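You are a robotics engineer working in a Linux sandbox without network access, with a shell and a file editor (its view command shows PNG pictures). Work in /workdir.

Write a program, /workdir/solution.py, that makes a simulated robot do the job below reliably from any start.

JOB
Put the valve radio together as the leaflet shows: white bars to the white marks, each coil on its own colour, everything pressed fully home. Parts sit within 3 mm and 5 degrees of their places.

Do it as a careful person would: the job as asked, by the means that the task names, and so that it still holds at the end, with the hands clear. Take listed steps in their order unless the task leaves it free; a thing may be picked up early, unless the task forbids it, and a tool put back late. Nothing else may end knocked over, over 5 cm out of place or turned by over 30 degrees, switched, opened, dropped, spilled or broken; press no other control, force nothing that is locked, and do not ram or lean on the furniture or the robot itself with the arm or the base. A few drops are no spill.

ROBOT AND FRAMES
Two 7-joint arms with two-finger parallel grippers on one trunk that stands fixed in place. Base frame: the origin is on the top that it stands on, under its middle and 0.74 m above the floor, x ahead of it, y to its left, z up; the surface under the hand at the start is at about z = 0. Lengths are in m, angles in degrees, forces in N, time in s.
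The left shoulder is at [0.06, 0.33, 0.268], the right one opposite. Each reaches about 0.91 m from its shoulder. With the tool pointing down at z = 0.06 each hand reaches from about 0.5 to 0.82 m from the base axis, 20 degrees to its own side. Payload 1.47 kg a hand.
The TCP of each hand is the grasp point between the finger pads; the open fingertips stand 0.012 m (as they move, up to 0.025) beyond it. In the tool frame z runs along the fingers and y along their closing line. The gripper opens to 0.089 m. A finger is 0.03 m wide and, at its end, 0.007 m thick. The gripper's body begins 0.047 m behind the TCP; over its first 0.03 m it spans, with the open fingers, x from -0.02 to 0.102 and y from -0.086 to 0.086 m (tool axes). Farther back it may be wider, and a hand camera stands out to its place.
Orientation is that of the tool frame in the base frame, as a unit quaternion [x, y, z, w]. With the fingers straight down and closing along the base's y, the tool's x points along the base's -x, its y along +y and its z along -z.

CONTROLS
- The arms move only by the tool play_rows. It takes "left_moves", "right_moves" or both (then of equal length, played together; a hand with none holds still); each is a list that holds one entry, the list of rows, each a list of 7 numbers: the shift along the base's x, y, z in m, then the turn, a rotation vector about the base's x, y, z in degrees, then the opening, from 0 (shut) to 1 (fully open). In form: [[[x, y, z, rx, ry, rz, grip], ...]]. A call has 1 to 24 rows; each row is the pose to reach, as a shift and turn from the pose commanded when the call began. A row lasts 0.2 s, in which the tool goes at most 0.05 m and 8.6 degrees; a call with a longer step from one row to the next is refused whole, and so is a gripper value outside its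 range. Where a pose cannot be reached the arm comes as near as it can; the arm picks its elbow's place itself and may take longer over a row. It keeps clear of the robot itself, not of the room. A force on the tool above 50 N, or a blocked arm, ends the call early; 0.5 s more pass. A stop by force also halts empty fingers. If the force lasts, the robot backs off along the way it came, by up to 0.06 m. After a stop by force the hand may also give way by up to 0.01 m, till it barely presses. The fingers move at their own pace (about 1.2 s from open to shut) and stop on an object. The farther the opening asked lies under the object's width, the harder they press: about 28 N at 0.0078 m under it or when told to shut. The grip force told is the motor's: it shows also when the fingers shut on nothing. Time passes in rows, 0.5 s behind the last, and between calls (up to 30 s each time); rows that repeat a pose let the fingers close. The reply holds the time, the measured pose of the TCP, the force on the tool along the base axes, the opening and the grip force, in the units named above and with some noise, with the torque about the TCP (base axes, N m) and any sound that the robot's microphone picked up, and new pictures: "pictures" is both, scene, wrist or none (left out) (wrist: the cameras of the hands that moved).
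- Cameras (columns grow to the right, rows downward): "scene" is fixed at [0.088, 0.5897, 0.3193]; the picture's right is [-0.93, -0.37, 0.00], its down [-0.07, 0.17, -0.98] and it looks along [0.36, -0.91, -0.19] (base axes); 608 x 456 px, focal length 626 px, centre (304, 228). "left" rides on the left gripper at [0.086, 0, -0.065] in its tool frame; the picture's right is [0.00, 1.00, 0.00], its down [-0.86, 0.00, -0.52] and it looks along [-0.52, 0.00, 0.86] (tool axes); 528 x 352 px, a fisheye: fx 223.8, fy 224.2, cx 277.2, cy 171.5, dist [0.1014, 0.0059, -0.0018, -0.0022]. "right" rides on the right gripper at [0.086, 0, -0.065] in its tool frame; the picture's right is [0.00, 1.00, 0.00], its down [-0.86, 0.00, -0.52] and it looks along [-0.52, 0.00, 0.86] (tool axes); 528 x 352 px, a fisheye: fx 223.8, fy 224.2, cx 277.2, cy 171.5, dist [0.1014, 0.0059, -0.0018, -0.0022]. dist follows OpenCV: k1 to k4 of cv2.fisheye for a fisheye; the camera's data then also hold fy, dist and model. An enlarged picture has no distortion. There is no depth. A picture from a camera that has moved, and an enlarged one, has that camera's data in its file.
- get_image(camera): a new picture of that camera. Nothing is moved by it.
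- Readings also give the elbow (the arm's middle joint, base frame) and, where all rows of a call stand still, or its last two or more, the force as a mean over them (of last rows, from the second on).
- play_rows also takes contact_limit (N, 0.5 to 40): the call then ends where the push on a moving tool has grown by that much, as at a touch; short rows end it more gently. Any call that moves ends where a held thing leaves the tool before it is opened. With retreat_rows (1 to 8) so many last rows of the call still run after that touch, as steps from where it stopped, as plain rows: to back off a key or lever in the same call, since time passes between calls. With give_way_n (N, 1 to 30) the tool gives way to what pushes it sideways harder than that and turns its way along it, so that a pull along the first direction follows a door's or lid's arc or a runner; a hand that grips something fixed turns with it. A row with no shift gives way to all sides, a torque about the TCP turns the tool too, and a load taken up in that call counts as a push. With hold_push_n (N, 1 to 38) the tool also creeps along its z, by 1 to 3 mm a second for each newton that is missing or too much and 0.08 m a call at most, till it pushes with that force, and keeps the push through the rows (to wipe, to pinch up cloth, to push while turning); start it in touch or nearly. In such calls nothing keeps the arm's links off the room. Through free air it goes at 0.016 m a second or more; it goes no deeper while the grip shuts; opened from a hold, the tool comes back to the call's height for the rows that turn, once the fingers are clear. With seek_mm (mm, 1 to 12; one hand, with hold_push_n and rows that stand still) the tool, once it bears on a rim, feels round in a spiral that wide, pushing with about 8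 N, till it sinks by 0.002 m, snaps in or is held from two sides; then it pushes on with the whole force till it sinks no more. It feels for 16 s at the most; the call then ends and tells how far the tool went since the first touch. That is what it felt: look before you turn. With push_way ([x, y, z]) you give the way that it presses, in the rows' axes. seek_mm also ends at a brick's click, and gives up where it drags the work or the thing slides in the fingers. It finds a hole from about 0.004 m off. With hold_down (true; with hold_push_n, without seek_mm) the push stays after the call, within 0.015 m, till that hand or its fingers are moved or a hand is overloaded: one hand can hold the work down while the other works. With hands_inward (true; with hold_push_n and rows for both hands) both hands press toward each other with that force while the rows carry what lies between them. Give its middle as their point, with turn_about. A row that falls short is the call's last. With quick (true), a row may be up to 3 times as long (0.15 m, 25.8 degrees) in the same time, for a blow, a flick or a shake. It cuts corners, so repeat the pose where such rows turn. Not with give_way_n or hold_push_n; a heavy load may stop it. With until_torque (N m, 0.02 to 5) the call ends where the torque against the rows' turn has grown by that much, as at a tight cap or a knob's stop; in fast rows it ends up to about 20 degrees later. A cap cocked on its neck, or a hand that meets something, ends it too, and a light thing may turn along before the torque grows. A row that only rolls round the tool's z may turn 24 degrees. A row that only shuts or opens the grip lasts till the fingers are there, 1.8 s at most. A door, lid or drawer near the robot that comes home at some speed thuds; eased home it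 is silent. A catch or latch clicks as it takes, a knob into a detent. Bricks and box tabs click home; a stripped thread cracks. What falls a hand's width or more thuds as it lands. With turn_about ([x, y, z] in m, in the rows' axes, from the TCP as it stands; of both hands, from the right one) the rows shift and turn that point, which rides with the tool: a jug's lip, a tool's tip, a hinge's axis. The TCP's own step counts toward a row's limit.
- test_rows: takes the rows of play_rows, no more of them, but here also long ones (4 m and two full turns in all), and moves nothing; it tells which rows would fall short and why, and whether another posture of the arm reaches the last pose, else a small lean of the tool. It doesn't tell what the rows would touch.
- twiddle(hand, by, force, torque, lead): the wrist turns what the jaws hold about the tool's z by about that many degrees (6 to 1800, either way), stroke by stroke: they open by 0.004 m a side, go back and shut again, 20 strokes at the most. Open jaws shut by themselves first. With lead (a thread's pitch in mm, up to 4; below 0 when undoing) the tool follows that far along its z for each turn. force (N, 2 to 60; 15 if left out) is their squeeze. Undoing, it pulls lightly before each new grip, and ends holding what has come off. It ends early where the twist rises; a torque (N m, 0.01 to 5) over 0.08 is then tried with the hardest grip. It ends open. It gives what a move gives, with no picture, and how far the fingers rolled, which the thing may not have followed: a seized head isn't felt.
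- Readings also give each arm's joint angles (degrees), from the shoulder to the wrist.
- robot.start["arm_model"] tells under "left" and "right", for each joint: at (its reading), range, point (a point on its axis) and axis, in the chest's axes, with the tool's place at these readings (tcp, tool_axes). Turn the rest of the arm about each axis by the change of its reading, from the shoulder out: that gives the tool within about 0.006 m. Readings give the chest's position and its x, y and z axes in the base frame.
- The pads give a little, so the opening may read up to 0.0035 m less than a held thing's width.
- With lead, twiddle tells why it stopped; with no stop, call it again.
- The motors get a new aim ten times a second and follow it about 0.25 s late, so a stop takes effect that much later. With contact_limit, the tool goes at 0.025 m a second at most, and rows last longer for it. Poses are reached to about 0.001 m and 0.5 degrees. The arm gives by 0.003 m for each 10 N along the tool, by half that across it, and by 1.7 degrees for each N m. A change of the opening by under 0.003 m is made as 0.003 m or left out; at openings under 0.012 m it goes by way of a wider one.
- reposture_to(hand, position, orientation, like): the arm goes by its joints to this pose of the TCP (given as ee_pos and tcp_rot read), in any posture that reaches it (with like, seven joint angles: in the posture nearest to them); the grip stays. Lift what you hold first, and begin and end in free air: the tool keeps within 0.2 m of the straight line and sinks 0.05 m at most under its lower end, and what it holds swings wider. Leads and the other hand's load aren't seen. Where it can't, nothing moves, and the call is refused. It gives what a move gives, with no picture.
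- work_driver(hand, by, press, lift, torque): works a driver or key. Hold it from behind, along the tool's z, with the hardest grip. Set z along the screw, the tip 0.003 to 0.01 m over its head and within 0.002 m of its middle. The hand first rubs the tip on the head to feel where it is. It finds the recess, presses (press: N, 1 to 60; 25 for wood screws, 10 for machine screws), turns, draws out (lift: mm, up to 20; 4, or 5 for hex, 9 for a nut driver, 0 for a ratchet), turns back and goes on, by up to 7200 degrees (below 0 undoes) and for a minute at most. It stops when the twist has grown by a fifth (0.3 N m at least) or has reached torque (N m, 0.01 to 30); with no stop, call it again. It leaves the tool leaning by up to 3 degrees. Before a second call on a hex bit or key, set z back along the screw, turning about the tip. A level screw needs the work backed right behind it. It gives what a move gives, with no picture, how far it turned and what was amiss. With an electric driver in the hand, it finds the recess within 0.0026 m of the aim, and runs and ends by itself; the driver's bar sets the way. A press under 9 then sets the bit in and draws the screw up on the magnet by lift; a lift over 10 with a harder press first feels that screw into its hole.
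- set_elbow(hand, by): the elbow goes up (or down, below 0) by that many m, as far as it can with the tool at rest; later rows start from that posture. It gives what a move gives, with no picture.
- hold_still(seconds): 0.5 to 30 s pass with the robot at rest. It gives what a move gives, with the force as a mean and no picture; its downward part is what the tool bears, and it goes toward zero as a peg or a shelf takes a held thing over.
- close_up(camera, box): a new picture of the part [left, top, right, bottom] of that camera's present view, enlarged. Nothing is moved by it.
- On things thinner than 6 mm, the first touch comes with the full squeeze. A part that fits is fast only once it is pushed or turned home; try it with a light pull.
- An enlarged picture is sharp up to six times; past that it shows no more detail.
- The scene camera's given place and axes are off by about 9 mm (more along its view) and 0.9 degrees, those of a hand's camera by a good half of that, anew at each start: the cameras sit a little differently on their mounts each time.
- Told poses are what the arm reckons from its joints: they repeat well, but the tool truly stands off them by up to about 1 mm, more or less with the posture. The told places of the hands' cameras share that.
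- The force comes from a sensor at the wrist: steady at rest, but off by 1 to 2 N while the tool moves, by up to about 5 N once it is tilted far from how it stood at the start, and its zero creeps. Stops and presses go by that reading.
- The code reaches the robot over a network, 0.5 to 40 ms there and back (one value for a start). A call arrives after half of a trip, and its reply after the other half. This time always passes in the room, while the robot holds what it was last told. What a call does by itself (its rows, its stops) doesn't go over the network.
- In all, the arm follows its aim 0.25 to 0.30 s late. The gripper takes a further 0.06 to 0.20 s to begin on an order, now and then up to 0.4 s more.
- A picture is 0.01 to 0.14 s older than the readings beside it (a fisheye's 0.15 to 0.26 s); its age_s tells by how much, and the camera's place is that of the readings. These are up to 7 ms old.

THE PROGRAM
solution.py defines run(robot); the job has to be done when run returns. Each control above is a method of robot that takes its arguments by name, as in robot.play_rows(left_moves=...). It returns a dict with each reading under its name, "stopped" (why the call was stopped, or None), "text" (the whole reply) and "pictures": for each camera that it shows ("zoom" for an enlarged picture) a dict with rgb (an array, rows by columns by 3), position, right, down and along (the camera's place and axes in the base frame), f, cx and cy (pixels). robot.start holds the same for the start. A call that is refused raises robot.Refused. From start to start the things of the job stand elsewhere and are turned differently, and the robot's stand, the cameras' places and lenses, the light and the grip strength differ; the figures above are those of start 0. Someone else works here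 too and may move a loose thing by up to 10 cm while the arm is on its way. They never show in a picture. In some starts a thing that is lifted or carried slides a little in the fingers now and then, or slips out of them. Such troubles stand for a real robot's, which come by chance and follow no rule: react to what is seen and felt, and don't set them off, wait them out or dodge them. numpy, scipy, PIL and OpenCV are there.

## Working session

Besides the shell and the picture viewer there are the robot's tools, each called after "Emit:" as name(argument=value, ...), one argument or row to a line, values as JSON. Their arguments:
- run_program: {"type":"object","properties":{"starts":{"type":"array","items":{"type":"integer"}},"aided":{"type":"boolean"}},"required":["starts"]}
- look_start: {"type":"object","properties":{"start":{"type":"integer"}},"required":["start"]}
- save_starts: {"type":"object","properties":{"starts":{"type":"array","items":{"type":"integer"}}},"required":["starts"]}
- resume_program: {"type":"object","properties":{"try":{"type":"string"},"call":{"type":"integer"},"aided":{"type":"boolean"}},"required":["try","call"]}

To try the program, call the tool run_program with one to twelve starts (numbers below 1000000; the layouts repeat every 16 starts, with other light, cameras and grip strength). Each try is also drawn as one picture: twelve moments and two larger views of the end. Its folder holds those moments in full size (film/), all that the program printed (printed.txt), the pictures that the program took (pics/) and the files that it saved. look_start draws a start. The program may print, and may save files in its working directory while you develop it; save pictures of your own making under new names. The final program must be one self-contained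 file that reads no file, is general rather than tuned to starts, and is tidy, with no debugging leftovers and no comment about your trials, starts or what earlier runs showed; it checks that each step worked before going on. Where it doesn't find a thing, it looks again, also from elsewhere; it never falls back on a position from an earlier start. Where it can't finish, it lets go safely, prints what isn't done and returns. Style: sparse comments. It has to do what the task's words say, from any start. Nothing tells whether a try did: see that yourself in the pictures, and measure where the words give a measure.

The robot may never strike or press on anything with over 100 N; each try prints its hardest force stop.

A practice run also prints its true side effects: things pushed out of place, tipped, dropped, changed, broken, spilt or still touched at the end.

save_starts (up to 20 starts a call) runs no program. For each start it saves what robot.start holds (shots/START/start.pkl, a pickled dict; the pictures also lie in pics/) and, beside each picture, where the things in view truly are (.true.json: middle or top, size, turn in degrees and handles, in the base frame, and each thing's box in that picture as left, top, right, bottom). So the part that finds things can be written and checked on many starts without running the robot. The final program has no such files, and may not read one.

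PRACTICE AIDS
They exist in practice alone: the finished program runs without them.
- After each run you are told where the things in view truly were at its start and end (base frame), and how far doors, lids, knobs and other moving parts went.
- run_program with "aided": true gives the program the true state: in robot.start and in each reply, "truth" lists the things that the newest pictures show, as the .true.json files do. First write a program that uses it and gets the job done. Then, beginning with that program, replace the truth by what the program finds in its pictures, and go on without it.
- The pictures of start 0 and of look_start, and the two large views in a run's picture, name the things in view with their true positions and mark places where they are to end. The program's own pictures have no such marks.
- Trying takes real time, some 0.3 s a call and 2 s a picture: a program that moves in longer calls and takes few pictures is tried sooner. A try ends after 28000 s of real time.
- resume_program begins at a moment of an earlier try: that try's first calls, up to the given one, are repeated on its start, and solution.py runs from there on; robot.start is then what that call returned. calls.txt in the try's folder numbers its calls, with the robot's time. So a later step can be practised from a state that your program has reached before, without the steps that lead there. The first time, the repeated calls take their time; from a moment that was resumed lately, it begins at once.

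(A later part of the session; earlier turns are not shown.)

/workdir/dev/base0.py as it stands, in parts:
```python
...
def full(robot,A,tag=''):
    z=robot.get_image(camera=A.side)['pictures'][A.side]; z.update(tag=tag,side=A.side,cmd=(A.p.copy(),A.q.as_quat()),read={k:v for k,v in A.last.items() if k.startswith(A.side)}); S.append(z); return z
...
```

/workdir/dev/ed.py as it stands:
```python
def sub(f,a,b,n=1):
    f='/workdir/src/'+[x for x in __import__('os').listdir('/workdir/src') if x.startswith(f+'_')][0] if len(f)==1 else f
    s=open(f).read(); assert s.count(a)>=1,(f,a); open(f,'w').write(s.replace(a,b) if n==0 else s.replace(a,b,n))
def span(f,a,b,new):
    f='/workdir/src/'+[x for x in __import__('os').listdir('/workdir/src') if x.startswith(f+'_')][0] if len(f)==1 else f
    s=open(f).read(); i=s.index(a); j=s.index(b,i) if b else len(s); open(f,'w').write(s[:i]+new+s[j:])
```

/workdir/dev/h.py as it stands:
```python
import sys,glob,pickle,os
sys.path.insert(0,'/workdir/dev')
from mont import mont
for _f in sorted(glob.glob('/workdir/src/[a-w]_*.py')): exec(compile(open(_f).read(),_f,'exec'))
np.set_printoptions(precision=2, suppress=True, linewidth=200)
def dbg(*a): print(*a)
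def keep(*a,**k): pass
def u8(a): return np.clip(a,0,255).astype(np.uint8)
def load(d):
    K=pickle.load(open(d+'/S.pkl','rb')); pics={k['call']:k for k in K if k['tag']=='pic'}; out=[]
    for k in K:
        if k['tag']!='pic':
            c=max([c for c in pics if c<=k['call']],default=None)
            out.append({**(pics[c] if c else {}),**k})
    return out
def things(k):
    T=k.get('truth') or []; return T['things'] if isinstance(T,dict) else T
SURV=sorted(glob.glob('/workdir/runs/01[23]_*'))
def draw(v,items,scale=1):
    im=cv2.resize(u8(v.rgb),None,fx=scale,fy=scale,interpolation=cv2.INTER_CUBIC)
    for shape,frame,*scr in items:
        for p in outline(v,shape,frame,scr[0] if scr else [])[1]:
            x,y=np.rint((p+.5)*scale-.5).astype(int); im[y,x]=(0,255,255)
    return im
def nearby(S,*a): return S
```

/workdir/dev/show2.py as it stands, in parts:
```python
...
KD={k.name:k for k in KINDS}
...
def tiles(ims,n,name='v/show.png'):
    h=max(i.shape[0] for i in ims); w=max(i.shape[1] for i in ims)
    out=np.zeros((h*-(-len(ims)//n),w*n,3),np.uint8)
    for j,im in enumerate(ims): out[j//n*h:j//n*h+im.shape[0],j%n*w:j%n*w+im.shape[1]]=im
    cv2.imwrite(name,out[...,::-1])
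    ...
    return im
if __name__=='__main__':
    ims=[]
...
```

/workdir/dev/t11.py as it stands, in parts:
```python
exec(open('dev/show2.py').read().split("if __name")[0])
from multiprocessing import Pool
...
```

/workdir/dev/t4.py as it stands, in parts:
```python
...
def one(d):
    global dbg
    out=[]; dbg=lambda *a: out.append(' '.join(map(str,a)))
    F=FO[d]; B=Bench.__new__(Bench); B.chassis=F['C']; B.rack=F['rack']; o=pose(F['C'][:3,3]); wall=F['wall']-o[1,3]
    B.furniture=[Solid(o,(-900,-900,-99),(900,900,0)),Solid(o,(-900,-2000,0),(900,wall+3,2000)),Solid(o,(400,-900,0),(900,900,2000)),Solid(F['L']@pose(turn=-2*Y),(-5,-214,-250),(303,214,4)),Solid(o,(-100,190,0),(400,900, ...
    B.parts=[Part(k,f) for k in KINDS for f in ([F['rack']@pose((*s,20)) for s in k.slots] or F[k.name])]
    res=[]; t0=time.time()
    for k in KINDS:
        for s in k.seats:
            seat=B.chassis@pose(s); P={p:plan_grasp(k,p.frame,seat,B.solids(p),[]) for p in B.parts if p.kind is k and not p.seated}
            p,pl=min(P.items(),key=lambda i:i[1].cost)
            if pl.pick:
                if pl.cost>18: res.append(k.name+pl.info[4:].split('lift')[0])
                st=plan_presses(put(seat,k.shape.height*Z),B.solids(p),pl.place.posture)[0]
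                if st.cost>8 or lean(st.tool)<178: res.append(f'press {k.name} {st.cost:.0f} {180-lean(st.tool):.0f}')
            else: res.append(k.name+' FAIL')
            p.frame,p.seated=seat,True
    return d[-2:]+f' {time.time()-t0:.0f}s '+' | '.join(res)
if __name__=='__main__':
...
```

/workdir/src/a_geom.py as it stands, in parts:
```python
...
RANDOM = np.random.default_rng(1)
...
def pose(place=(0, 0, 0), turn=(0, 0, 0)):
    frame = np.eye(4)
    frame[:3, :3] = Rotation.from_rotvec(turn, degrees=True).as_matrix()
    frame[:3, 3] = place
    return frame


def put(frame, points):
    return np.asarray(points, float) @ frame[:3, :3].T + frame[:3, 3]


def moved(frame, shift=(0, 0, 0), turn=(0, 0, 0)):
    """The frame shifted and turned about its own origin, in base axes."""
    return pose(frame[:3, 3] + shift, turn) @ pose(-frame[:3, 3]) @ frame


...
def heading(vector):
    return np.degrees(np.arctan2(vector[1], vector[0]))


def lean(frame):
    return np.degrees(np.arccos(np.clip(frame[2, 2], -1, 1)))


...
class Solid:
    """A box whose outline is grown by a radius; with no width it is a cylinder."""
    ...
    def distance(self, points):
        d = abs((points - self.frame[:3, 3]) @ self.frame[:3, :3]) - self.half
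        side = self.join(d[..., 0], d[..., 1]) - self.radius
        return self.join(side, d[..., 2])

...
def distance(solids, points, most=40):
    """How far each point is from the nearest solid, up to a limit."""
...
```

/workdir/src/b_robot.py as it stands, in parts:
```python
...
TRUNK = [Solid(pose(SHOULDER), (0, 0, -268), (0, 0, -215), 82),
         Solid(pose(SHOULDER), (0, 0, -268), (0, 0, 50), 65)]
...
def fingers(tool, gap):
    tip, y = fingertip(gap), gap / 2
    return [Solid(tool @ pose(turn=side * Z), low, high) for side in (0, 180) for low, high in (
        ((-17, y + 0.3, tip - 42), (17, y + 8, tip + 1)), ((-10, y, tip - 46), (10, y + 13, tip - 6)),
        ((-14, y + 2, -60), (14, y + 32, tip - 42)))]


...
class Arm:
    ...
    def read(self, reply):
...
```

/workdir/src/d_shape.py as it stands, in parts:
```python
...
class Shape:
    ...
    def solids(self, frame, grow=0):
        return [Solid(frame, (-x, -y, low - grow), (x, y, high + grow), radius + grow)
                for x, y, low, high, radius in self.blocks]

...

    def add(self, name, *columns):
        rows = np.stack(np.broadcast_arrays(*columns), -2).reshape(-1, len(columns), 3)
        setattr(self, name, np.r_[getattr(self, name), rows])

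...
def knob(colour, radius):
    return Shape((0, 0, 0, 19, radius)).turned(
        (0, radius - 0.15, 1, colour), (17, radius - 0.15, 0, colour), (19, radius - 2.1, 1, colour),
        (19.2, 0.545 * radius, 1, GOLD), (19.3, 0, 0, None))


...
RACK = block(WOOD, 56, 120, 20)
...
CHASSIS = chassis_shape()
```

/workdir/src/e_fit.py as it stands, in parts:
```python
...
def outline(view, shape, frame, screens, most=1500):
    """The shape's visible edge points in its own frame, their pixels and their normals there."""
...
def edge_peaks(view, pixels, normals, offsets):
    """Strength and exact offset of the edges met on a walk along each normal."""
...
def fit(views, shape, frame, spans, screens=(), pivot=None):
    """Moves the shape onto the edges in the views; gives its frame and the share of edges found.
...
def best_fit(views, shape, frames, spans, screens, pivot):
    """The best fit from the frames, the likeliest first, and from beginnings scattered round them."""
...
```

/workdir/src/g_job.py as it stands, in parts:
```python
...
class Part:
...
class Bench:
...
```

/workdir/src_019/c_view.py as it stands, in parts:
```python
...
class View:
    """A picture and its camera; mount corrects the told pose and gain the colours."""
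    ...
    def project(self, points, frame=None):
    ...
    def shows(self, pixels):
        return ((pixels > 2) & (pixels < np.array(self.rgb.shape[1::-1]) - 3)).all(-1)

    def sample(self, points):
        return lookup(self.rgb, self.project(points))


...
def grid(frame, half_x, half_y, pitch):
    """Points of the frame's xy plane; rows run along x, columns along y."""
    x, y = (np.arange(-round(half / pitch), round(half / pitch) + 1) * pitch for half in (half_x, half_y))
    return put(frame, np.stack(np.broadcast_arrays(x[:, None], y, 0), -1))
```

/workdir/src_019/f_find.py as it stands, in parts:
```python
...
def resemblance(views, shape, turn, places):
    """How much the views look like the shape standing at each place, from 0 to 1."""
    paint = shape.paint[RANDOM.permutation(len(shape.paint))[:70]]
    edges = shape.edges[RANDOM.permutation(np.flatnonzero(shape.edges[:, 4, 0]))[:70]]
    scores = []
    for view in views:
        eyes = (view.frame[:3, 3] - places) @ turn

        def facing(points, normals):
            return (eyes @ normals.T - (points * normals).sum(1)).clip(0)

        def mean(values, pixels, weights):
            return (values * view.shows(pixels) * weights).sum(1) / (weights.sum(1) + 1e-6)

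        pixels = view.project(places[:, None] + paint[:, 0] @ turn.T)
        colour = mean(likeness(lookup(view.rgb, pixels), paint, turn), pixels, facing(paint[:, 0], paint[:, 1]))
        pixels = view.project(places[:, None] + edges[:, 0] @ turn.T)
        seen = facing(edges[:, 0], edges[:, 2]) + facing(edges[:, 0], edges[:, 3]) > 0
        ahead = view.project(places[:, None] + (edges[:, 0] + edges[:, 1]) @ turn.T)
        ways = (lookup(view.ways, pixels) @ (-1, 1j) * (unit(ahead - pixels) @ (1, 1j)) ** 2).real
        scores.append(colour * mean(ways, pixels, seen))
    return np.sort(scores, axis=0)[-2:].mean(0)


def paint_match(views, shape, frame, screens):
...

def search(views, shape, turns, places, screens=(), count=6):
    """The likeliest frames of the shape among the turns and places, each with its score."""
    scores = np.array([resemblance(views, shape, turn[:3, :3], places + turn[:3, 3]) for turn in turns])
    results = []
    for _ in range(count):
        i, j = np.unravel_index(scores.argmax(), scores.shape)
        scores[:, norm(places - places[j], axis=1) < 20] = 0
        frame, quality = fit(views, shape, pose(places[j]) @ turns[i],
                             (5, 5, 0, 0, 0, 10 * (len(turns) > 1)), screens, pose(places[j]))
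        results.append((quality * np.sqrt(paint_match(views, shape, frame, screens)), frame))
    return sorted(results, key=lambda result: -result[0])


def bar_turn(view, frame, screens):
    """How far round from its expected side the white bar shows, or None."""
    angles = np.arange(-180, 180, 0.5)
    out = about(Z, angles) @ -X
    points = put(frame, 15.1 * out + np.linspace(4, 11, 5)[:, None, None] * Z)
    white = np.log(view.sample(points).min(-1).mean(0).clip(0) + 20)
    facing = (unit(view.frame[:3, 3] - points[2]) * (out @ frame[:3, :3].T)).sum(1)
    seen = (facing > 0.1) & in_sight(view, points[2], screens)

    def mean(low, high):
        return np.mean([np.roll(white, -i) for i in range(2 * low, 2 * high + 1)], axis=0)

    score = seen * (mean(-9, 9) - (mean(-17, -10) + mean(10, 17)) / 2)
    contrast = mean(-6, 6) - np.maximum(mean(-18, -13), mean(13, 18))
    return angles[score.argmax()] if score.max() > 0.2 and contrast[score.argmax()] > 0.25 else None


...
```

Emit:
run_program(
  starts=[1001,1003,1004,1005,1006,1013],
  aided=true,
)

```text
start 1001: the program ran to its end; ended at 1382 s after 846 calls; force stops 0; side effects: none; picture: runs/021_start1001/film.png
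truly, at the start (base frame, m): radio chassis middle [0.323, -0.065, 0.028], turned -90.0 degrees; small valve middle [0.327, -0.306, 0.055], turned 90.0 degrees; small valve middle [0.326, -0.432, 0.055], turned 90.0 degrees; small valve middle [0.326, -0.492, 0.055], turned 90.0 degrees; big valve middle [0.326, -0.368, 0.068], turned 90.0 degrees; red coil middle [0.264, -0.368, 0.042], turned 90.0 degrees; green coil middle [0.264, -0.492, 0.042], turned 90.0 degrees; screening can middle [0.454, -0.377, 0.037], turned 64.0 degrees; screening can middle [0.406, -0.481, 0.037], turned 94.0 degrees; brown crystal middle [0.264, -0.432, 0.03], turned 90.0 degrees; yellow voltage plug middle [0.265, -0.306, 0.025], turned 90.0 degrees; small cream knob middle [0.474, -0.168, 0.01], turned 104.0 degrees; big black knob middle [0.44, -0.307, 0.01], turned 104.0 degrees; small cream knob middle [0.417, -0.249, 0.01], turned 96.0 degrees; valve block middle [0.295, -0.399, 0.01], turned -90.0 degrees; teal cell middle [0.316, 0.158, 0.038], turned 10.0 degrees
truly, at the end (base frame, m): radio chassis middle [0.323, -0.065, 0.028], turned -90.0 degrees; small valve middle [0.416, -0.297, 0.016], turned 179.0 degrees; small valve middle [0.326, -0.432, 0.055], turned 90.0 degrees; small valve middle [0.326, -0.492, 0.055], turned 90.0 degrees; big valve middle [0.376, -0.305, 0.02], turned 72.0 degrees; red coil middle [0.323, 0.03, 0.072], turned 90.0 degrees; green coil middle [0.288, -0.316, 0.055], turned 95.0 degrees; screening can middle [0.443, -0.21, 0.023], turned 73.0 degrees; screening can middle [0.406, -0.481, 0.037], turned 94.0 degrees; brown crystal middle [0.323, -0.115, 0.055], turned 90.0 degrees; yellow voltage plug middle [0.264, -0.306, 0.025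], turned 86.0 degrees; small cream knob middle [0.474, -0.168, 0.01], turned 104.0 degrees; big black knob middle [0.266, -0.077, 0.055], turned 108.0 degrees; small cream knob middle [0.437, -0.245, 0.01], turned 90.0 degrees; teal cell middle [0.27, 0.242, 0.038], turned 160.0 degrees; teal cell middle [0.27, 0.2, 0.038], turned 90.0 degrees

start 1003: the program ran to its end; ended at 1437 s after 864 calls; force stops 0; side effects: none; picture: runs/021_start1003/film.png
truly, at the start (base frame, m): radio chassis middle [0.273, -0.215, 0.028], turned -90.0 degrees; small valve middle [0.122, -0.43, 0.055], turned 113.0 degrees; small valve middle [0.172, -0.546, 0.055], turned 113.0 degrees; small valve middle [0.195, -0.601, 0.055], turned 113.0 degrees; big valve middle [0.146, -0.487, 0.068], turned 113.0 degrees; red coil middle [0.089, -0.512, 0.042], turned 113.0 degrees; green coil middle [0.138, -0.625, 0.042], turned 113.0 degrees; screening can middle [0.389, -0.522, 0.037], turned 77.0 degrees; screening can middle [0.37, -0.629, 0.037], turned 71.0 degrees; brown crystal middle [0.115, -0.57, 0.03], turned 113.0 degrees; yellow voltage plug middle [0.065, -0.455, 0.025], turned 113.0 degrees; small cream knob middle [0.341, -0.389, 0.01], turned 74.0 degrees; big black knob middle [0.294, -0.506, 0.01], turned 95.0 degrees; small cream knob middle [0.292, -0.401, 0.01], turned 109.0 degrees; valve block middle [0.13, -0.528, 0.01], turned -67.0 degrees; teal cell middle [0.266, 0.008, 0.038], turned 10.0 degrees
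truly, at the end (base frame, m):

start 1004: the program ran to its end; ended at 1280 s after 741 calls; force stops 0; side effects: none; picture: runs/021_start1004/film.png
truly, at the start (base frame, m): radio chassis middle [0.323, -0.065, 0.028], turned -90.0 degrees; small valve middle [0.253, -0.261, 0.055], turned 94.0 degrees; small valve middle [0.261, -0.387, 0.055], turned 94.0 degrees; small valve middle [0.265, -0.447, 0.055], turned 94.0 degrees; big valve middle [0.257, -0.323, 0.068], turned 94.0 degrees; red coil middle [0.195, -0.327, 0.042], turned 94.0 degrees; green coil middle [0.204, -0.451, 0.042], turned 94.0 degrees; screening can middle [0.431, -0.366, 0.037], turned 76.0 degrees; screening can middle [0.361, -0.446, 0.037], turned 81.0 degrees; brown crystal middle [0.2, -0.391, 0.03], turned 94.0 degrees; yellow voltage plug middle [0.191, -0.265, 0.025], turned 94.0 degrees; small cream knob middle [0.363, -0.255, 0.01], turned 86.0 degrees; big black knob middle [0.366, -0.305, 0.01], turned 99.0 degrees; small cream knob middle [0.45, -0.288, 0.01], turned 109.0 degrees; leaflet middle [0.606, -0.179, 0.133], turned -86.0 degrees; valve block middle [0.228, -0.356, 0.01], turned -86.0 degrees
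truly, at the end (base frame, m): radio chassis middle [0.323, -0.065, 0.028], turned -90.0 degrees; small valve middle [0.233, -0.218, 0.016], turned -89.0 degrees; small valve middle [0.261, -0.387, 0.055], turned 94.0 degrees; small valve middle [0.334, -0.336, 0.016], turned -23.0 degrees; big valve middle [0.312, -0.294, 0.02], turned 174.0 degrees; red coil middle [0.125, -0.242, 0.015], turned 139.0 degrees; green coil middle [0.119, -0.387, 0.015], turned 118.0 degrees; screening can middle [0.431, -0.366, 0.037], turned 76.0 degrees; screening can middle [0.489, -0.253, 0.022], turned 29.0 degrees; brown crystal middle [0.323, -0.115, 0.055], turned -90.0 degrees; yellow voltage plug middle [0.323, -0.17, 0.05], turned 90.0 degrees; small cream knob middle [0.266, 0.027, 0.055], turned 86.0 degrees; big black knob middle [0.378, -0.312, 0.01], turned 102.0 degrees; small cream knob middle [0.459, -0.28, 0.01], turned 80.0 degrees; leaflet middle [0.609, -0.178, 0.133], turned -85.0 degrees; teal cell middle [0.27, 0.242, 0.038], turned 160.0 degrees

start 1005: the program ran to its end; ended at 1234 s after 706 calls; force stops 0; side effects: none; picture: runs/021_start1005/film.png
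truly, at the start (base frame, m): radio chassis middle [0.323, -0.065, 0.028], turned -90.0 degrees; small valve middle [0.259, -0.246, 0.055], turned 95.0 degrees; small valve middle [0.269, -0.372, 0.055], turned 95.0 degrees; small valve middle [0.274, -0.431, 0.055], turned 95.0 degrees; big valve middle [0.264, -0.308, 0.068], turned 95.0 degrees; red coil middle [0.202, -0.313, 0.042], turned 95.0 degrees; green coil middle [0.213, -0.437, 0.042], turned 95.0 degrees; screening can middle [0.531, -0.366, 0.037], turned 101.0 degrees; screening can middle [0.343, -0.485, 0.037], turned 88.0 degrees; brown crystal middle [0.208, -0.377, 0.03], turned 95.0 degrees; yellow voltage plug middle [0.197, -0.251, 0.025], turned 95.0 degrees; small cream knob middle [0.477, -0.124, 0.01], turned 70.0 degrees; big black knob middle [0.391, -0.338, 0.01], turned 86.0 degrees; small cream knob middle [0.475, -0.265, 0.01], turned 82.0 degrees; leaflet middle [0.629, -0.097, 0.133], turned -92.0 degrees; teal cell middle [0.316, 0.158, 0.038], turned 10.0 degrees
truly, at the end (base frame, m): radio chassis middle [0.323, -0.065, 0.028], turned -90.0 degrees; small valve middle [0.269, -0.222, 0.046], turned 136.0 degrees; small valve middle [0.363, -0.363, 0.016], turned 15.0 degrees; small valve middle [0.309, -0.486, 0.016], turned -23.0 degrees; big valve middle [0.225, -0.261, 0.04], turned 35.0 degrees; red coil middle [0.323, 0.03, 0.072], turned 90.0 degrees; green coil middle [0.323, -0.047, 0.072], turned 90.0 degrees; screening can middle [0.576, -0.397, 0.037], turned 102.0 degrees; screening can middle [0.347, -0.486, 0.037], turned 86.0 degrees; brown crystal middle [0.323, -0.115, 0.055], turned 90.0 degrees; yellow voltage plug middle [0.115, -0.251, 0.008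], turned 127.0 degrees; small cream knob middle [0.266, 0.027, 0.055], turned 70.0 degrees; big black knob middle [0.441, -0.274, 0.01], turned -137.0 degrees; small cream knob middle [0.478, -0.309, 0.012], turned -93.0 degrees; teal cell middle [0.27, 0.242, 0.038], turned 160.0 degrees; teal cell middle [0.27, 0.2, 0.038], turned 90.0 degrees

start 1006: the program ran to its end; ended at 1283 s after 718 calls; force stops 0; side effects: none; picture: runs/021_start1006/film.png
truly, at the start (base frame, m): radio chassis middle [0.273, -0.215, 0.028], turned -90.0 degrees; small valve middle [0.107, -0.439, 0.055], turned 121.0 degrees; small valve middle [0.172, -0.547, 0.055], turned 121.0 degrees; small valve middle [0.203, -0.599, 0.055], turned 121.0 degrees; big valve middle [0.139, -0.492, 0.068], turned 121.0 degrees; red coil middle [0.086, -0.524, 0.042], turned 121.0 degrees; green coil middle [0.15, -0.63, 0.042], turned 121.0 degrees; screening can middle [0.305, -0.451, 0.037], turned 67.0 degrees; screening can middle [0.325, -0.598, 0.037], turned 68.0 degrees; brown crystal middle [0.119, -0.579, 0.03], turned 121.0 degrees; yellow voltage plug middle [0.054, -0.471, 0.025], turned 121.0 degrees; small cream knob middle [0.401, -0.348, 0.01], turned 101.0 degrees; big black knob middle [0.374, -0.471, 0.01], turned 82.0 degrees; small cream knob middle [0.38, -0.41, 0.01], turned 117.0 degrees; green contact board middle [0.36, 0.05, 0.021], turned -90.0 degrees; board rest middle [0.36, 0.05, 0.007], turned -90.0 degrees
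truly, at the end (base frame, m): radio chassis middle [0.273, -0.215, 0.028], turned -90.0 degrees; small valve middle [0.201, -0.371, 0.016], turned 83.0 degrees; small valve middle [0.145, -0.595, 0.036], turned 126.0 degrees; small valve middle [0.282, -0.405, 0.016], turned -13.0 degrees; big valve middle [0.186, -0.464, 0.027], turned 120.0 degrees; red coil middle [0.273, -0.12, 0.072], turned 90.0 degrees; green coil middle [0.196, -0.504, 0.035], turned 121.0 degrees; screening can middle [0.305, -0.452, 0.037], turned 68.0 degrees; screening can middle [0.325, -0.598, 0.037], turned 68.0 degrees; brown crystal middle [0.119, -0.578, 0.03], turned 120.0 degrees; yellow voltage plug middle [0.25, -0.431, 0.008], turned -146.0 degrees; small cream knob middle [0.216, -0.313, 0.055], turned 33.0 degrees; big black knob middle [0.34, -0.411, 0.01], turned 148.0 degrees; small cream knob middle [0.286, -0.488, 0.012], turned -47.0 degrees; teal cell middle [0.22, 0.092, 0.038], turned 160.0 degrees; teal cell middle [0.22, 0.05, 0.038], turned 90.0 degrees

start 1013: the program ran to its end; ended at 1272 s after 767 calls; force stops 1, the hardest at 74 N; side effects: none; picture: runs/021_start1013/film.png
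truly, at the start (base frame, m): radio chassis middle [0.323, -0.065, 0.028], turned -90.0 degrees; small valve middle [0.219, -0.294, 0.055], turned 103.0 degrees; small valve middle [0.248, -0.417, 0.055], turned 103.0 degrees; small valve middle [0.262, -0.475, 0.055], turned 103.0 degrees; big valve middle [0.234, -0.355, 0.068], turned 103.0 degrees; red coil middle [0.173, -0.369, 0.042], turned 103.0 degrees; green coil middle [0.202, -0.489, 0.042], turned 103.0 degrees; screening can middle [0.356, -0.341, 0.037], turned 122.0 degrees; screening can middle [0.389, -0.467, 0.037], turned 75.0 degrees; brown crystal middle [0.188, -0.431, 0.03], turned 103.0 degrees; yellow voltage plug middle [0.159, -0.308, 0.025], turned 103.0 degrees; small cream knob middle [0.332, -0.275, 0.01], turned 118.0 degrees; big black knob middle [0.454, -0.317, 0.01], turned 86.0 degrees; small cream knob middle [0.439, -0.169, 0.01], turned 84.0 degrees; leaflet middle [0.602, -0.125, 0.133], turned -88.0 degrees; valve block middle [0.211, -0.392, 0.01], turned -77.0 degrees
truly, at the end (base frame, m): radio chassis middle [0.323, -0.065, 0.028], turned -90.0 degrees; small valve middle [0.219, -0.294, 0.055], turned 103.0 degrees; small valve middle [0.248, -0.415, 0.055], turned 104.0 degrees; small valve middle [0.201, -0.228, 0.016], turned -131.0 degrees; big valve middle [0.314, -0.323, 0.02], turned 104.0 degrees; red coil middle [0.323, 0.03, 0.072], turned 90.0 degrees; green coil middle [0.323, -0.047, 0.072], turned 90.0 degrees; screening can middle [0.335, -0.135, 0.08], turned 128.0 degrees; screening can middle [0.389, -0.467, 0.037], turned 75.0 degrees; brown crystal middle [0.187, -0.429, 0.026], turned 96.0 degrees; yellow voltage plug middle [0.159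, -0.308, 0.025], turned 103.0 degrees; small cream knob middle [0.266, -0.163, 0.055], turned 138.0 degrees; big black knob middle [0.405, -0.237, 0.019], turned -95.0 degrees; small cream knob middle [0.422, -0.112, 0.012], turned -141.0 degrees; teal cell middle [0.27, 0.242, 0.038], turned 160.0 degrees; teal cell middle [0.27, 0.2, 0.038], turned 90.0 degrees
```

```bash
cd /workdir && cat > dev/fallen.py <<'EOF'
exec(open('dev/show2.py').read().split("if __name")[0])
SV=[];FL=[]
for d in sorted(glob.glob('runs/021_*')):
    V=[]; drop=None
    for k in load(d):
        if k['tag']=='view': V.append({a:k[a] for a in ('pic','mount','gain','tool','width')})
        if k['tag']=='drop': drop=k
        if k['tag']=='survey': SV.append(dict(d=d[14:],V=V[-3:],chassis=k['chassis'],rack=k['rack'],parts=k['parts'],T=k['T'],drop=drop and drop['kind'])); drop=None
        if k['tag']=='fallen' and k['n']: FL.append(dict(d=d[14:],V=V[-k['n']:],t=k['t'],s=len(SV)-1))
pickle.dump((SV,FL),open('dev/fallen.pkl','wb')); print(len(SV),len(FL))
ims=[]
for i,f in enumerate(FL):
    v=f['V'][0]; v=View(v['pic'],v['mount'],v['gain']); im=cv2.resize(u8(v.rgb),(180,180),interpolation=cv2.INTER_AREA)
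    cv2.putText(im,f"{i} t{f['t']['tilt']} z{f['t']['centre'][2]*1000:.0f}",(2,12),0,.42,(255,255,0)); ims.append(im)
tiles(ims,8)
EOF
python dev/fallen.py; grep -n '74 N' runs/021_start1013/detail.txt | head -1 | cut -c1-100;  grep -c 'leant' runs/021*/detail.txt | tr '\n' ' '
```

```text
60 38
602:602 play_rows {'right_moves': ([-0.0005, -0.0003, -0.0691, 0.1148, 0.1549, -0.0704, 0.0], 8)} ->
runs/021_start1001/detail.txt:0 runs/021_start1003/detail.txt:0 runs/021_start1004/detail.txt:0 runs/021_start1005/detail.txt:0 runs/021_start1006/detail.txt:0 runs/021_start1013/detail.txt:0 
```

View /workdir/v/show.png

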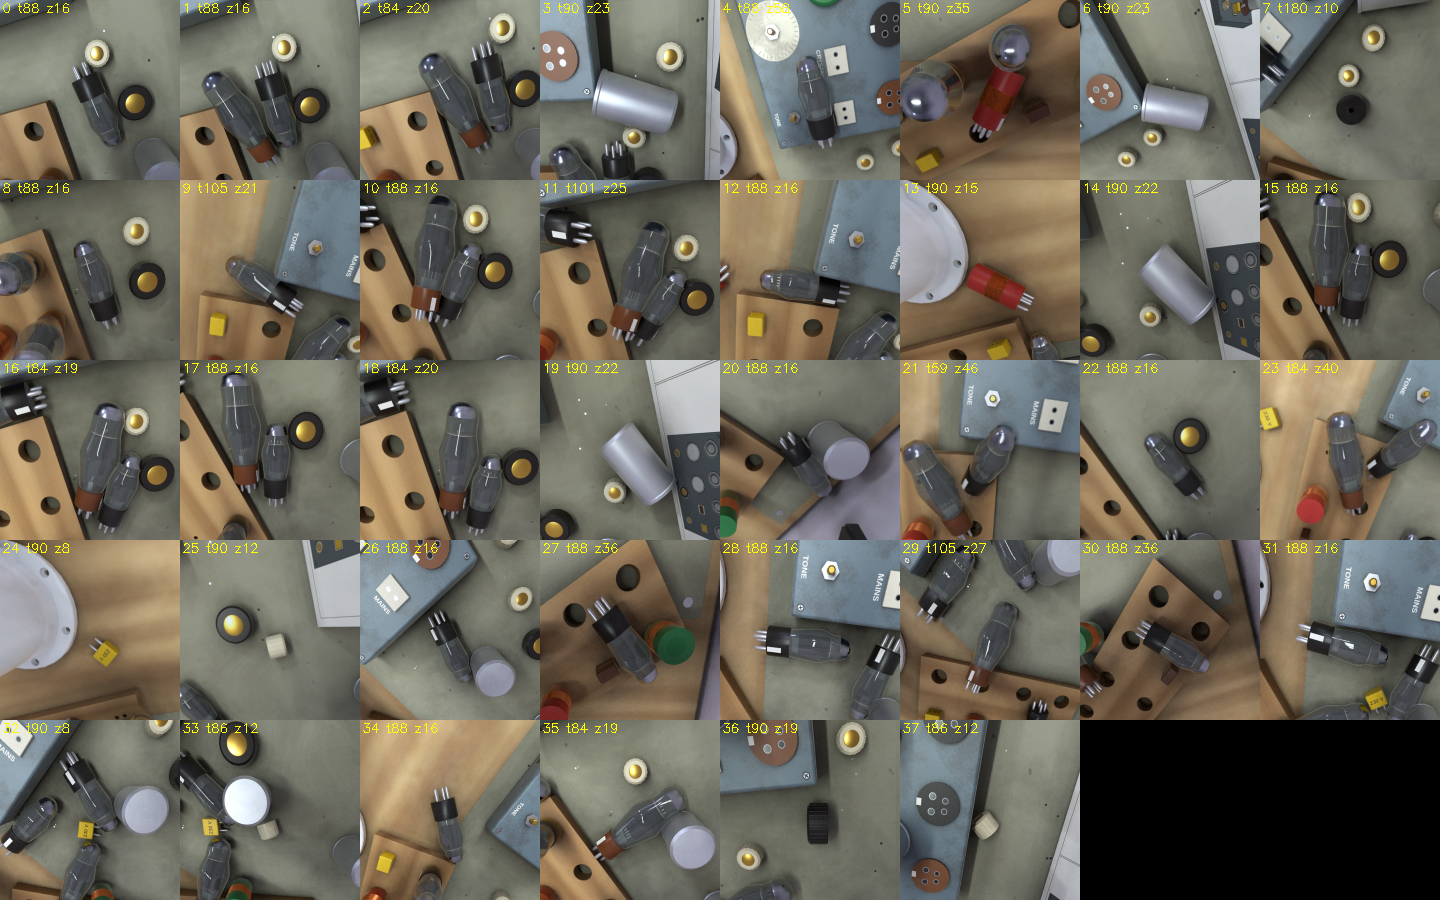

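```bash
cd /workdir && cat > /tmp/e8.py <<'EOF'
exec(open('dev/ed.py').read())
sub('d','''    def add(self, name''','''    def middle(self, frame):
        return put(frame, self.height / 2 * Z)

    def lying(self):
        """Frames in which it lies on its side, with its middle over the origin."""
        def settled(tilt, roll):
            frame = pose(turn=tilt * Y) @ pose(-self.height / 2 * Z, roll * Z)
            return moved(frame, -put(frame, self.edges[:, 0])[:, 2].min() * Z)

        return [min((settled(tilt, roll) for tilt in range(80, 91)), key=lambda frame: self.middle(frame)[2])
                for roll in ([0] if self.radius else [0, 90])]

    def add(self, name''')
sub('f','''    edges = shape.edges[RANDOM.permutation(np.flatnonzero(shape.edges[:, 4, 0]))[:70]]
''','''    a, b = (shape.edges[:, 2:4] @ turn[2] > 0.01).T
    edges = shape.edges[RANDOM.permutation(np.flatnonzero((a != b) | (shape.edges[:, 4, 0] > 0)))[:70]]
''')
sub('f','''def bar_turn(''','''def search_fallen(views, shape, places, screens):
    """Like search, for a part that lies on its side or its head, or leans on something."""
    turns = [pose(turn=yaw * Z) @ frame for frame in shape.lying() for yaw in range(0, 360, 15)]
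    turns += [pose(shape.height * Z, yaw * Z) @ pose(turn=180 * Y)
              for yaw in ([0] if shape.radius else range(0, 180, 30))]
    results = []
    for _, frame in search(views, shape, turns, places, screens, 16)[:6]:
        pivot = pose(shape.middle(frame), heading(frame[:, 1]) * Z)
        frames = [frame, pivot @ pose(turn=180 * Z) @ inv(pivot) @ frame]
        frame, quality = best_fit(views, shape, frames, (4, 6, 6, 8, 4 * (not shape.radius), 10), screens, pivot)
        results.append((quality * np.sqrt(paint_match(views, shape, frame, screens)), frame))
    return sorted(results, key=lambda result: -result[0])


def bar_turn(''')
EOF
python /tmp/e8.py; cat > dev/t12.py <<'EOF'
exec(open('dev/show2.py').read().split("if __name")[0])
from multiprocessing import Pool
import time
SV,FL=pickle.load(open('dev/fallen.pkl','rb'))
NM={'screening can':'can','brown crystal':'crystal','yellow voltage plug':'plug','small cream knob':'cream knob','big black knob':'black knob'}
CASES=[];seen=set()
for i,s in enumerate(SV):
    for t in s['T']:
        n=NM.get(t['name'],t['name']); key=(s['d'],n,tuple(np.round(np.array(t['centre'][:2])/.04)))
        if n in KD and t['tilt']>10 and key not in seen and s['drop']==n: seen.add(key); CASES.append((i,n,t))
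def bench(s):
    B=Bench.__new__(Bench); B.chassis=s['chassis']; B.rack=s['rack']; B.furniture=[]; 
    up=[np.multiply(t['centre'],1000) for t in s['T'] if t['tilt']<10]
    B.parts=[Part(KD[n],f,se) for n,f,se in s['parts'] if min(norm(c[:2]-f[:2,3]) for c in up)<5]
    return B,[View(v['pic'],v['mount'],v['gain'],fingers(v['tool'],v['width'])) for v in s['V']]
def one(c):
    i,n,t=CASES[c]; s=SV[i]; B,views=bench(s); t0=time.time(); sh=KD[n].shape
    spots=grid(pose(B.chassis[:3,3]-180*Y),280,320,5).reshape(-1,3)
    for shape,frame in (RACK,B.rack),(CHASSIS,B.chassis): spots[distance(shape.solids(frame),spots+Z)<0,2]+=shape.height
    spots=spots[distance(B.solids()+TRUNK,spots+15*Z)>6]
    R=search_fallen(views,sh,spots,B.solids())
    TT=[u for u in s['T'] if u['name']==t['name'] and u['tilt']>10]
    cen=lambda f:put(f,(sh.height-(KD[n].stroke if KD[n].period else 0))/2*Z)
    err=lambda f,u:norm(cen(f)-np.multiply(u['centre'],1000))
    good=[r for r in R if err(r[1],t)<20]; bad=[r for r in R if all(err(r[1],u)>=20 for u in TT)]
    txt=f"{c} {n} {np.multiply(t['centre'],1000).astype(int).tolist()} t{t['tilt']}: "+(f"{good[0][0]:.2f} e{err(good[0][1],t):.1f} t{lean(good[0][1]):.0f}" if good else 'MISS')+(f" false {bad[0][0]:.2f}" if bad else '')+f' {time.time()-t0:.0f}s'
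    return txt,R
if __name__=='__main__':
    I=eval(sys.argv[1]) if len(sys.argv)>1 else range(len(CASES))
    O=Pool(2).map(one,I); pickle.dump(dict(zip(I,O)),open('dev/t12.pkl','wb'))
    for o in O: print(o[0])
EOF
timeout 570 python dev/t12.py "range(0,24,2)"
```

```text
0 big valve [375, -304, 20] t84: 0.55 e2.2 t85 false 0.22 70s
2 small valve [245, -302, 58] t88: 0.49 e1.3 t89 false 0.20 58s
4 can [386, -367, 23] t90: 0.66 e1.1 t91 false 0.39 62s
6 black knob [269, -427, 10] t180: 0.56 e0.7 t180 false 0.77 48s
8 big valve [310, -281, 25] t101: 0.48 e0.5 t101 false 0.22 63s
10 green coil [119, -386, 15] t90: 0.42 e0.5 t88 false 0.26 56s
12 small valve [309, -486, 16] t88: 0.54 e2.6 t86 false 0.53 60s
14 small valve [365, -361, 16] t88: 0.49 e1.8 t88 false 0.38 65s
16 small valve [280, -405, 16] t88: 0.47 e0.7 t88 false 0.36 55s
18 small valve [202, -377, 16] t88: 0.44 e0.4 t89 false 0.43 60s
20 plug [250, -431, 8] t90: 0.57 e0.7 t90 false 0.19 99s
22 small valve [201, -228, 16] t88: 0.49 e0.9 t88 false 0.32 44s
```

```bash
cd /workdir && cp dev/t12.pkl dev/t12a.pkl; timeout 575 python dev/t12.py "list(range(1,24,2))+list(range(24,len(CASES)))"
```

```text
1 can [441, -208, 23] t90: 0.65 e1.5 t87 false 0.35 56s
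3 red coil [123, -530, 35] t90: 0.41 e0.7 t86 false 0.27 53s
5 plug [94, -450, 28] t90: 0.36 e10.1 t90 false 0.17 106s
7 small valve [314, -298, 16] t88: 0.56 e0.4 t88 false 0.62 53s
9 red coil [125, -242, 15] t90: 0.52 e1.1 t89 false 0.18 58s
11 can [484, -260, 22] t90: 0.60 e0.7 t90 false 0.35 42s
13 small valve [268, -222, 46] t59: MISS false 0.50 45s
15 cream knob [478, -309, 12] t90: 0.77 e2.2 t86 false 0.53 42s
17 small valve [146, -596, 36] t88: 0.47 e1.0 t88 false 0.51 47s
19 big valve [186, -464, 27] t105: 0.35 e9.1 t94 false 0.26 47s
21 cream knob [286, -488, 12] t86: 0.43 e6.0 t179 false 0.50 43s
23 big valve [314, -321, 19] t84: 0.50 e1.6 t85 false 0.21 49s
24 black knob [405, -237, 19] t90: 0.64 e0.8 t90 false 0.67 41s
25 cream knob [422, -111, 12] t86: 0.37 e2.6 t84 false 0.56 32s
```

```bash
cd /workdir && cat > dev/show12.py <<'EOF'
exec(open('dev/t12.py').read().split("if __name__=='__main__':\n    I=")[0])
O={}
for f in sys.argv[2:]: O.update(pickle.load(open(f'dev/{f}.pkl','rb')))
ims=[]
for c in eval(sys.argv[1]):
    i,n,t=CASES[c]; B,views=bench(SV[i]); sh=KD[n].shape
    for sc,f in O[c][1][:2]:
        v=max(views,key=lambda v:len(outline(v,sh,f,B.solids())[0])); p=v.project(sh.middle(f)); h=int(max(sh.height,40)*.8)
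        im=np.pad(draw(v,[(sh,f,B.solids())],2),((200,200),(200,200),(0,0))); x,y=(2*p+200).astype(int)
        im=cv2.resize(im[y-2*h:y+2*h,x-2*h:x+2*h],(200,200),interpolation=cv2.INTER_AREA); cv2.putText(im,f"{c} {sc:.2f} t{lean(f):.0f} z{sh.middle(f)[2]:.0f}",(2,12),0,.45,(255,255,0)); ims.append(im)
tiles(ims,6)
EOF
python dev/show12.py "[6,7,12,13,17,21,24,25,5]" t12a t12
```

```text
(no output)
```

View /workdir/v/show.png

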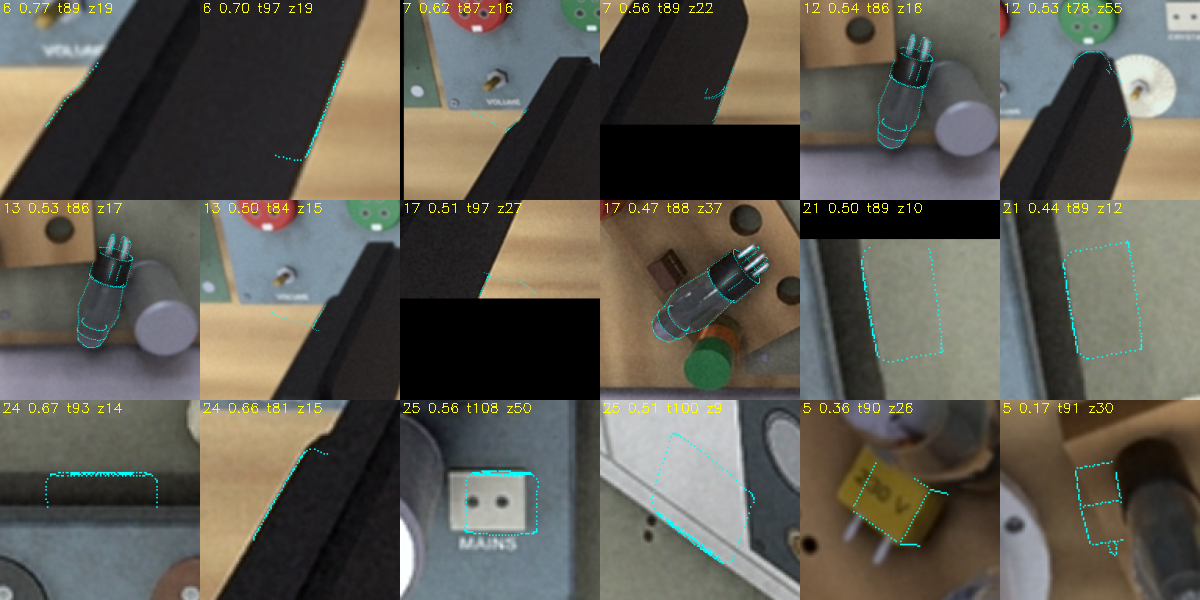

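```bash
cd /workdir && cat > /tmp/e9.py <<'EOF'
exec(open('dev/ed.py').read())
span('f','def search(','def bar_turn(','''def wholeness(views, shape, frame, screens):
    """The share of edges found on the less well matched sides of the shape."""
    found, count = np.zeros(8), np.full(8, 3.)
    for view in views:
        points, pixels, normals = outline(view, shape, frame, screens)
        spaced = np.unique(pixels // 2, axis=0, return_index=True)[1]
        strength, offset = edge_peaks(view, pixels[spaced], normals[spaced], np.arange(-3, 4))
        sides = (heading((put(frame, points[spaced]) - shape.middle(frame)).T) // 45).astype(int) % 8
        found += np.bincount(sides, (strength * (abs(offset) < 1.5)).max(1), 8)
        count += np.bincount(sides, minlength=8)
    return np.sort(found / count)[:6].mean()


def candidates(views, shape, turns, places, count):
    """The frames among the turns and places that look most like the shape."""
    scores = np.array([resemblance(views, shape, turn[:3, :3], places + turn[:3, 3]) for turn in turns])
    for _ in range(count):
        i, j = np.unravel_index(scores.argmax(), scores.shape)
        scores[:, norm(places - places[j], axis=1) < 20] = 0
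        yield pose(places[j]), turns[i]


def search(views, shape, turns, places, screens=(), count=6):
    """The likeliest frames of an upright thing, each with its score."""
    results = []
    for place, turn in candidates(views, shape, turns, places, count):
        frame, quality = fit(views, shape, place @ turn, (5, 5, 0, 0, 0, 10 * (len(turns) > 1)), screens, place)
        results.append((quality * np.sqrt(paint_match(views, shape, frame, screens)), frame))
    return sorted(results, key=lambda result: -result[0])


def fit_fallen(views, shape, frames, screens):
    """The best score and frame for a part that lies or leans about as one of the frames says."""
    results = []
    for frame in frames:
        for size in 1, 0.6:
            pivot = pose(shape.middle(frame), heading(frame[:, 2]) * Z)
            spans = size * np.array([6, 4, 5, 4 * (not shape.radius), 8, 10])
            frame = fit(views, shape, frame, spans, screens, pivot)[0]
        sunk = max(0, -2 - distance(screens, put(frame, shape.edges[:, 0])).min())
        score = wholeness(views, shape, frame, screens) * np.sqrt(paint_match(views, shape, frame, screens))
        results.append((score / (1 + sunk / 5), frame))
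    return max(results, key=lambda result: result[0])


def search_fallen(views, shape, places, screens):
    """The likeliest frames of a part that may lie any way up, each with its score."""
    turns = [pose(turn=yaw * Z) @ frame for frame in shape.lying() for yaw in range(0, 360, 15)]
    turns += [pose(turn=yaw * Z) @ frame for frame in shape.on_end()
              for yaw in range(0, 180, 180 if shape.radius else 30)]
    results = [fit_fallen(views, shape, [place @ turn, place @ pose(turn=180 * Z) @ turn], screens)
               for place, turn in candidates(views, shape, turns, places, 20)]
    return sorted(results, key=lambda result: -result[0])


def settle(views, shape, frame, screens):
    """Decides from close views which way up a fallen part lies."""
    middle, level = shape.middle(frame), min(frame[:3, 2], frame[:3, 0], key=lambda axis: round(abs(axis[2])))
    turns = [pose(turn=(heading(level) + yaw) * Z) @ rest
             for rest in shape.lying() + shape.on_end() for yaw in (0, 90, 180, 270)]
    frames = [frame] + [moved(turn, middle - shape.middle(turn)) for turn in turns]
    return fit_fallen(views, shape, 3 * [fit_fallen(views, shape, frames, screens)[1]], screens)


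''')
sub('d','''    def add(self, name''','''    def on_end(self):
        return [pose(), pose(self.height * Z, 180 * Y)]

    def add(self, name''')
sub('d','''        (0, radius - 0.15, 1, colour), (17''','''        (0, 3.2, 1, colour), (0, radius - 0.15, 1, colour), (17''')
sub('f','''            return (values * view.shows(pixels) * weights)''','''            return (values * view.shows(pixels) * weights)''')
sub('f','''        scores.append(colour * mean(ways, pixels, seen))''','''        scores.append(colour * mean(ways, pixels, seen))''')
sub('/workdir/dev/t12.py',"B.furniture=[];","B.furniture=[Solid(pose(),(-900,-900,-99),(900,900,0))];")
sub('/workdir/dev/t12.py',"    return txt,R","""    F=[f for f in FL if f['s']==i and f['t'] is t]
    if F and good:
        t0=time.time(); vs=[View(v['pic'],v['mount'],v['gain'],fingers(v['tool'],v['width'])) for v in F[0]['V']]
        sc,f=settle(vs,sh,good[0][1],B.solids()); txt+=f' | close {len(vs)} {sc:.2f} e{err(f,t):.1f} t{lean(f):.0f} {time.time()-t0:.0f}s'
    return txt,R""")
EOF
python /tmp/e9.py; (timeout 1500 python dev/t12.py > /tmp/t12.out 2>&1 &) ; sleep 575
```

```text
(no output)
```

```bash
sleep 400; cat /tmp/t12.out
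```

```text
0 big valve [375, -304, 20] t84: 0.60 e2.1 t85 false 0.10 50s | close 2 0.58 e1.2 t85 5s
1 can [441, -208, 23] t90: 0.67 e1.6 t90 false 0.19 53s | close 2 0.70 e0.7 t90 4s
2 small valve [245, -302, 58] t88: 0.49 e1.3 t89 false 0.12 53s | close 2 0.56 e0.9 t88 5s
3 red coil [123, -530, 35] t90: 0.44 e1.5 t90 false 0.11 53s | close 2 0.47 e0.9 t89 5s
4 can [386, -367, 23] t90: 0.64 e1.1 t91 false 0.16 46s | close 2 0.76 e0.6 t91 3s
5 plug [94, -450, 28] t90: 0.09 e2.9 t90 false 0.08 94s
6 black knob [269, -427, 10] t180: 0.51 e0.7 t180 false 0.08 42s | close 2 0.66 e0.6 t179 3s
7 small valve [314, -298, 16] t88: 0.56 e0.4 t88 false 0.07 56s | close 2 0.62 e0.4 t89 6s
8 big valve [310, -281, 25] t101: 0.50 e0.9 t100 false 0.11 59s | close 2 0.49 e1.0 t100 5s
9 red coil [125, -242, 15] t90: 0.53 e1.2 t89 false 0.16 54s | close 2 0.53 e1.1 t89 4s
10 green coil [119, -386, 15] t90: 0.18 e5.5 t90 false 0.27 55s
11 can [484, -260, 22] t90: 0.64 e0.7 t90 false 0.18 52s | close 2 0.62 e0.7 t90 4s
12 small valve [309, -486, 16] t88: 0.49 e2.6 t86 false 0.08 51s | close 2 0.48 e2.5 t88 6s
13 small valve [268, -222, 46] t59: MISS false 0.13 56s
14 small valve [365, -361, 16] t88: 0.50 e1.7 t88 false 0.12 58s | close 2 0.55 e1.1 t88 5s
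15 cream knob [478, -309, 12] t90: 0.70 e2.0 t87 false 0.32 54s | close 2 0.56 e6.0 t93 4s
16 small valve [280, -405, 16] t88: 0.02 e10.3 t89 false 0.11 59s | close 2 0.05 e17.6 t86 6s
17 small valve [146, -596, 36] t88: 0.40 e1.1 t88 false 0.11 59s | close 2 0.45 e0.9 t88 4s
18 small valve [202, -377, 16] t88: 0.35 e0.5 t89 false 0.11 56s | close 2 0.51 e1.1 t90 6s
19 big valve [186, -464, 27] t105: 0.13 e8.8 t83 false 0.12 57s | close 2 0.46 e0.9 t106 5s
20 plug [250, -431, 8] t90: 0.56 e0.7 t90 false 0.13 103s | close 2 0.52 e0.8 t83 4s
21 cream knob [286, -488, 12] t86: 0.61 e1.0 t82 false 0.45 52s | close 2 0.56 e0.8 t81 4s
22 small valve [201, -228, 16] t88: 0.48 e1.0 t88 false 0.08 57s | close 2 0.50 e0.7 t89 4s
23 big valve [314, -321, 19] t84: 0.45 e1.6 t85 false 0.11 65s | close 2 0.55 e1.0 t85 7s
24 black knob [405, -237, 19] t90: 0.19 e11.1 t85 false 0.17 53s | close 2 0.35 e4.9 t89 4s
25 cream knob [422, -111, 12] t86: 0.27 e0.3 t81 false 0.21 47s | close 2 0.50 e1.4 t99 4s
```

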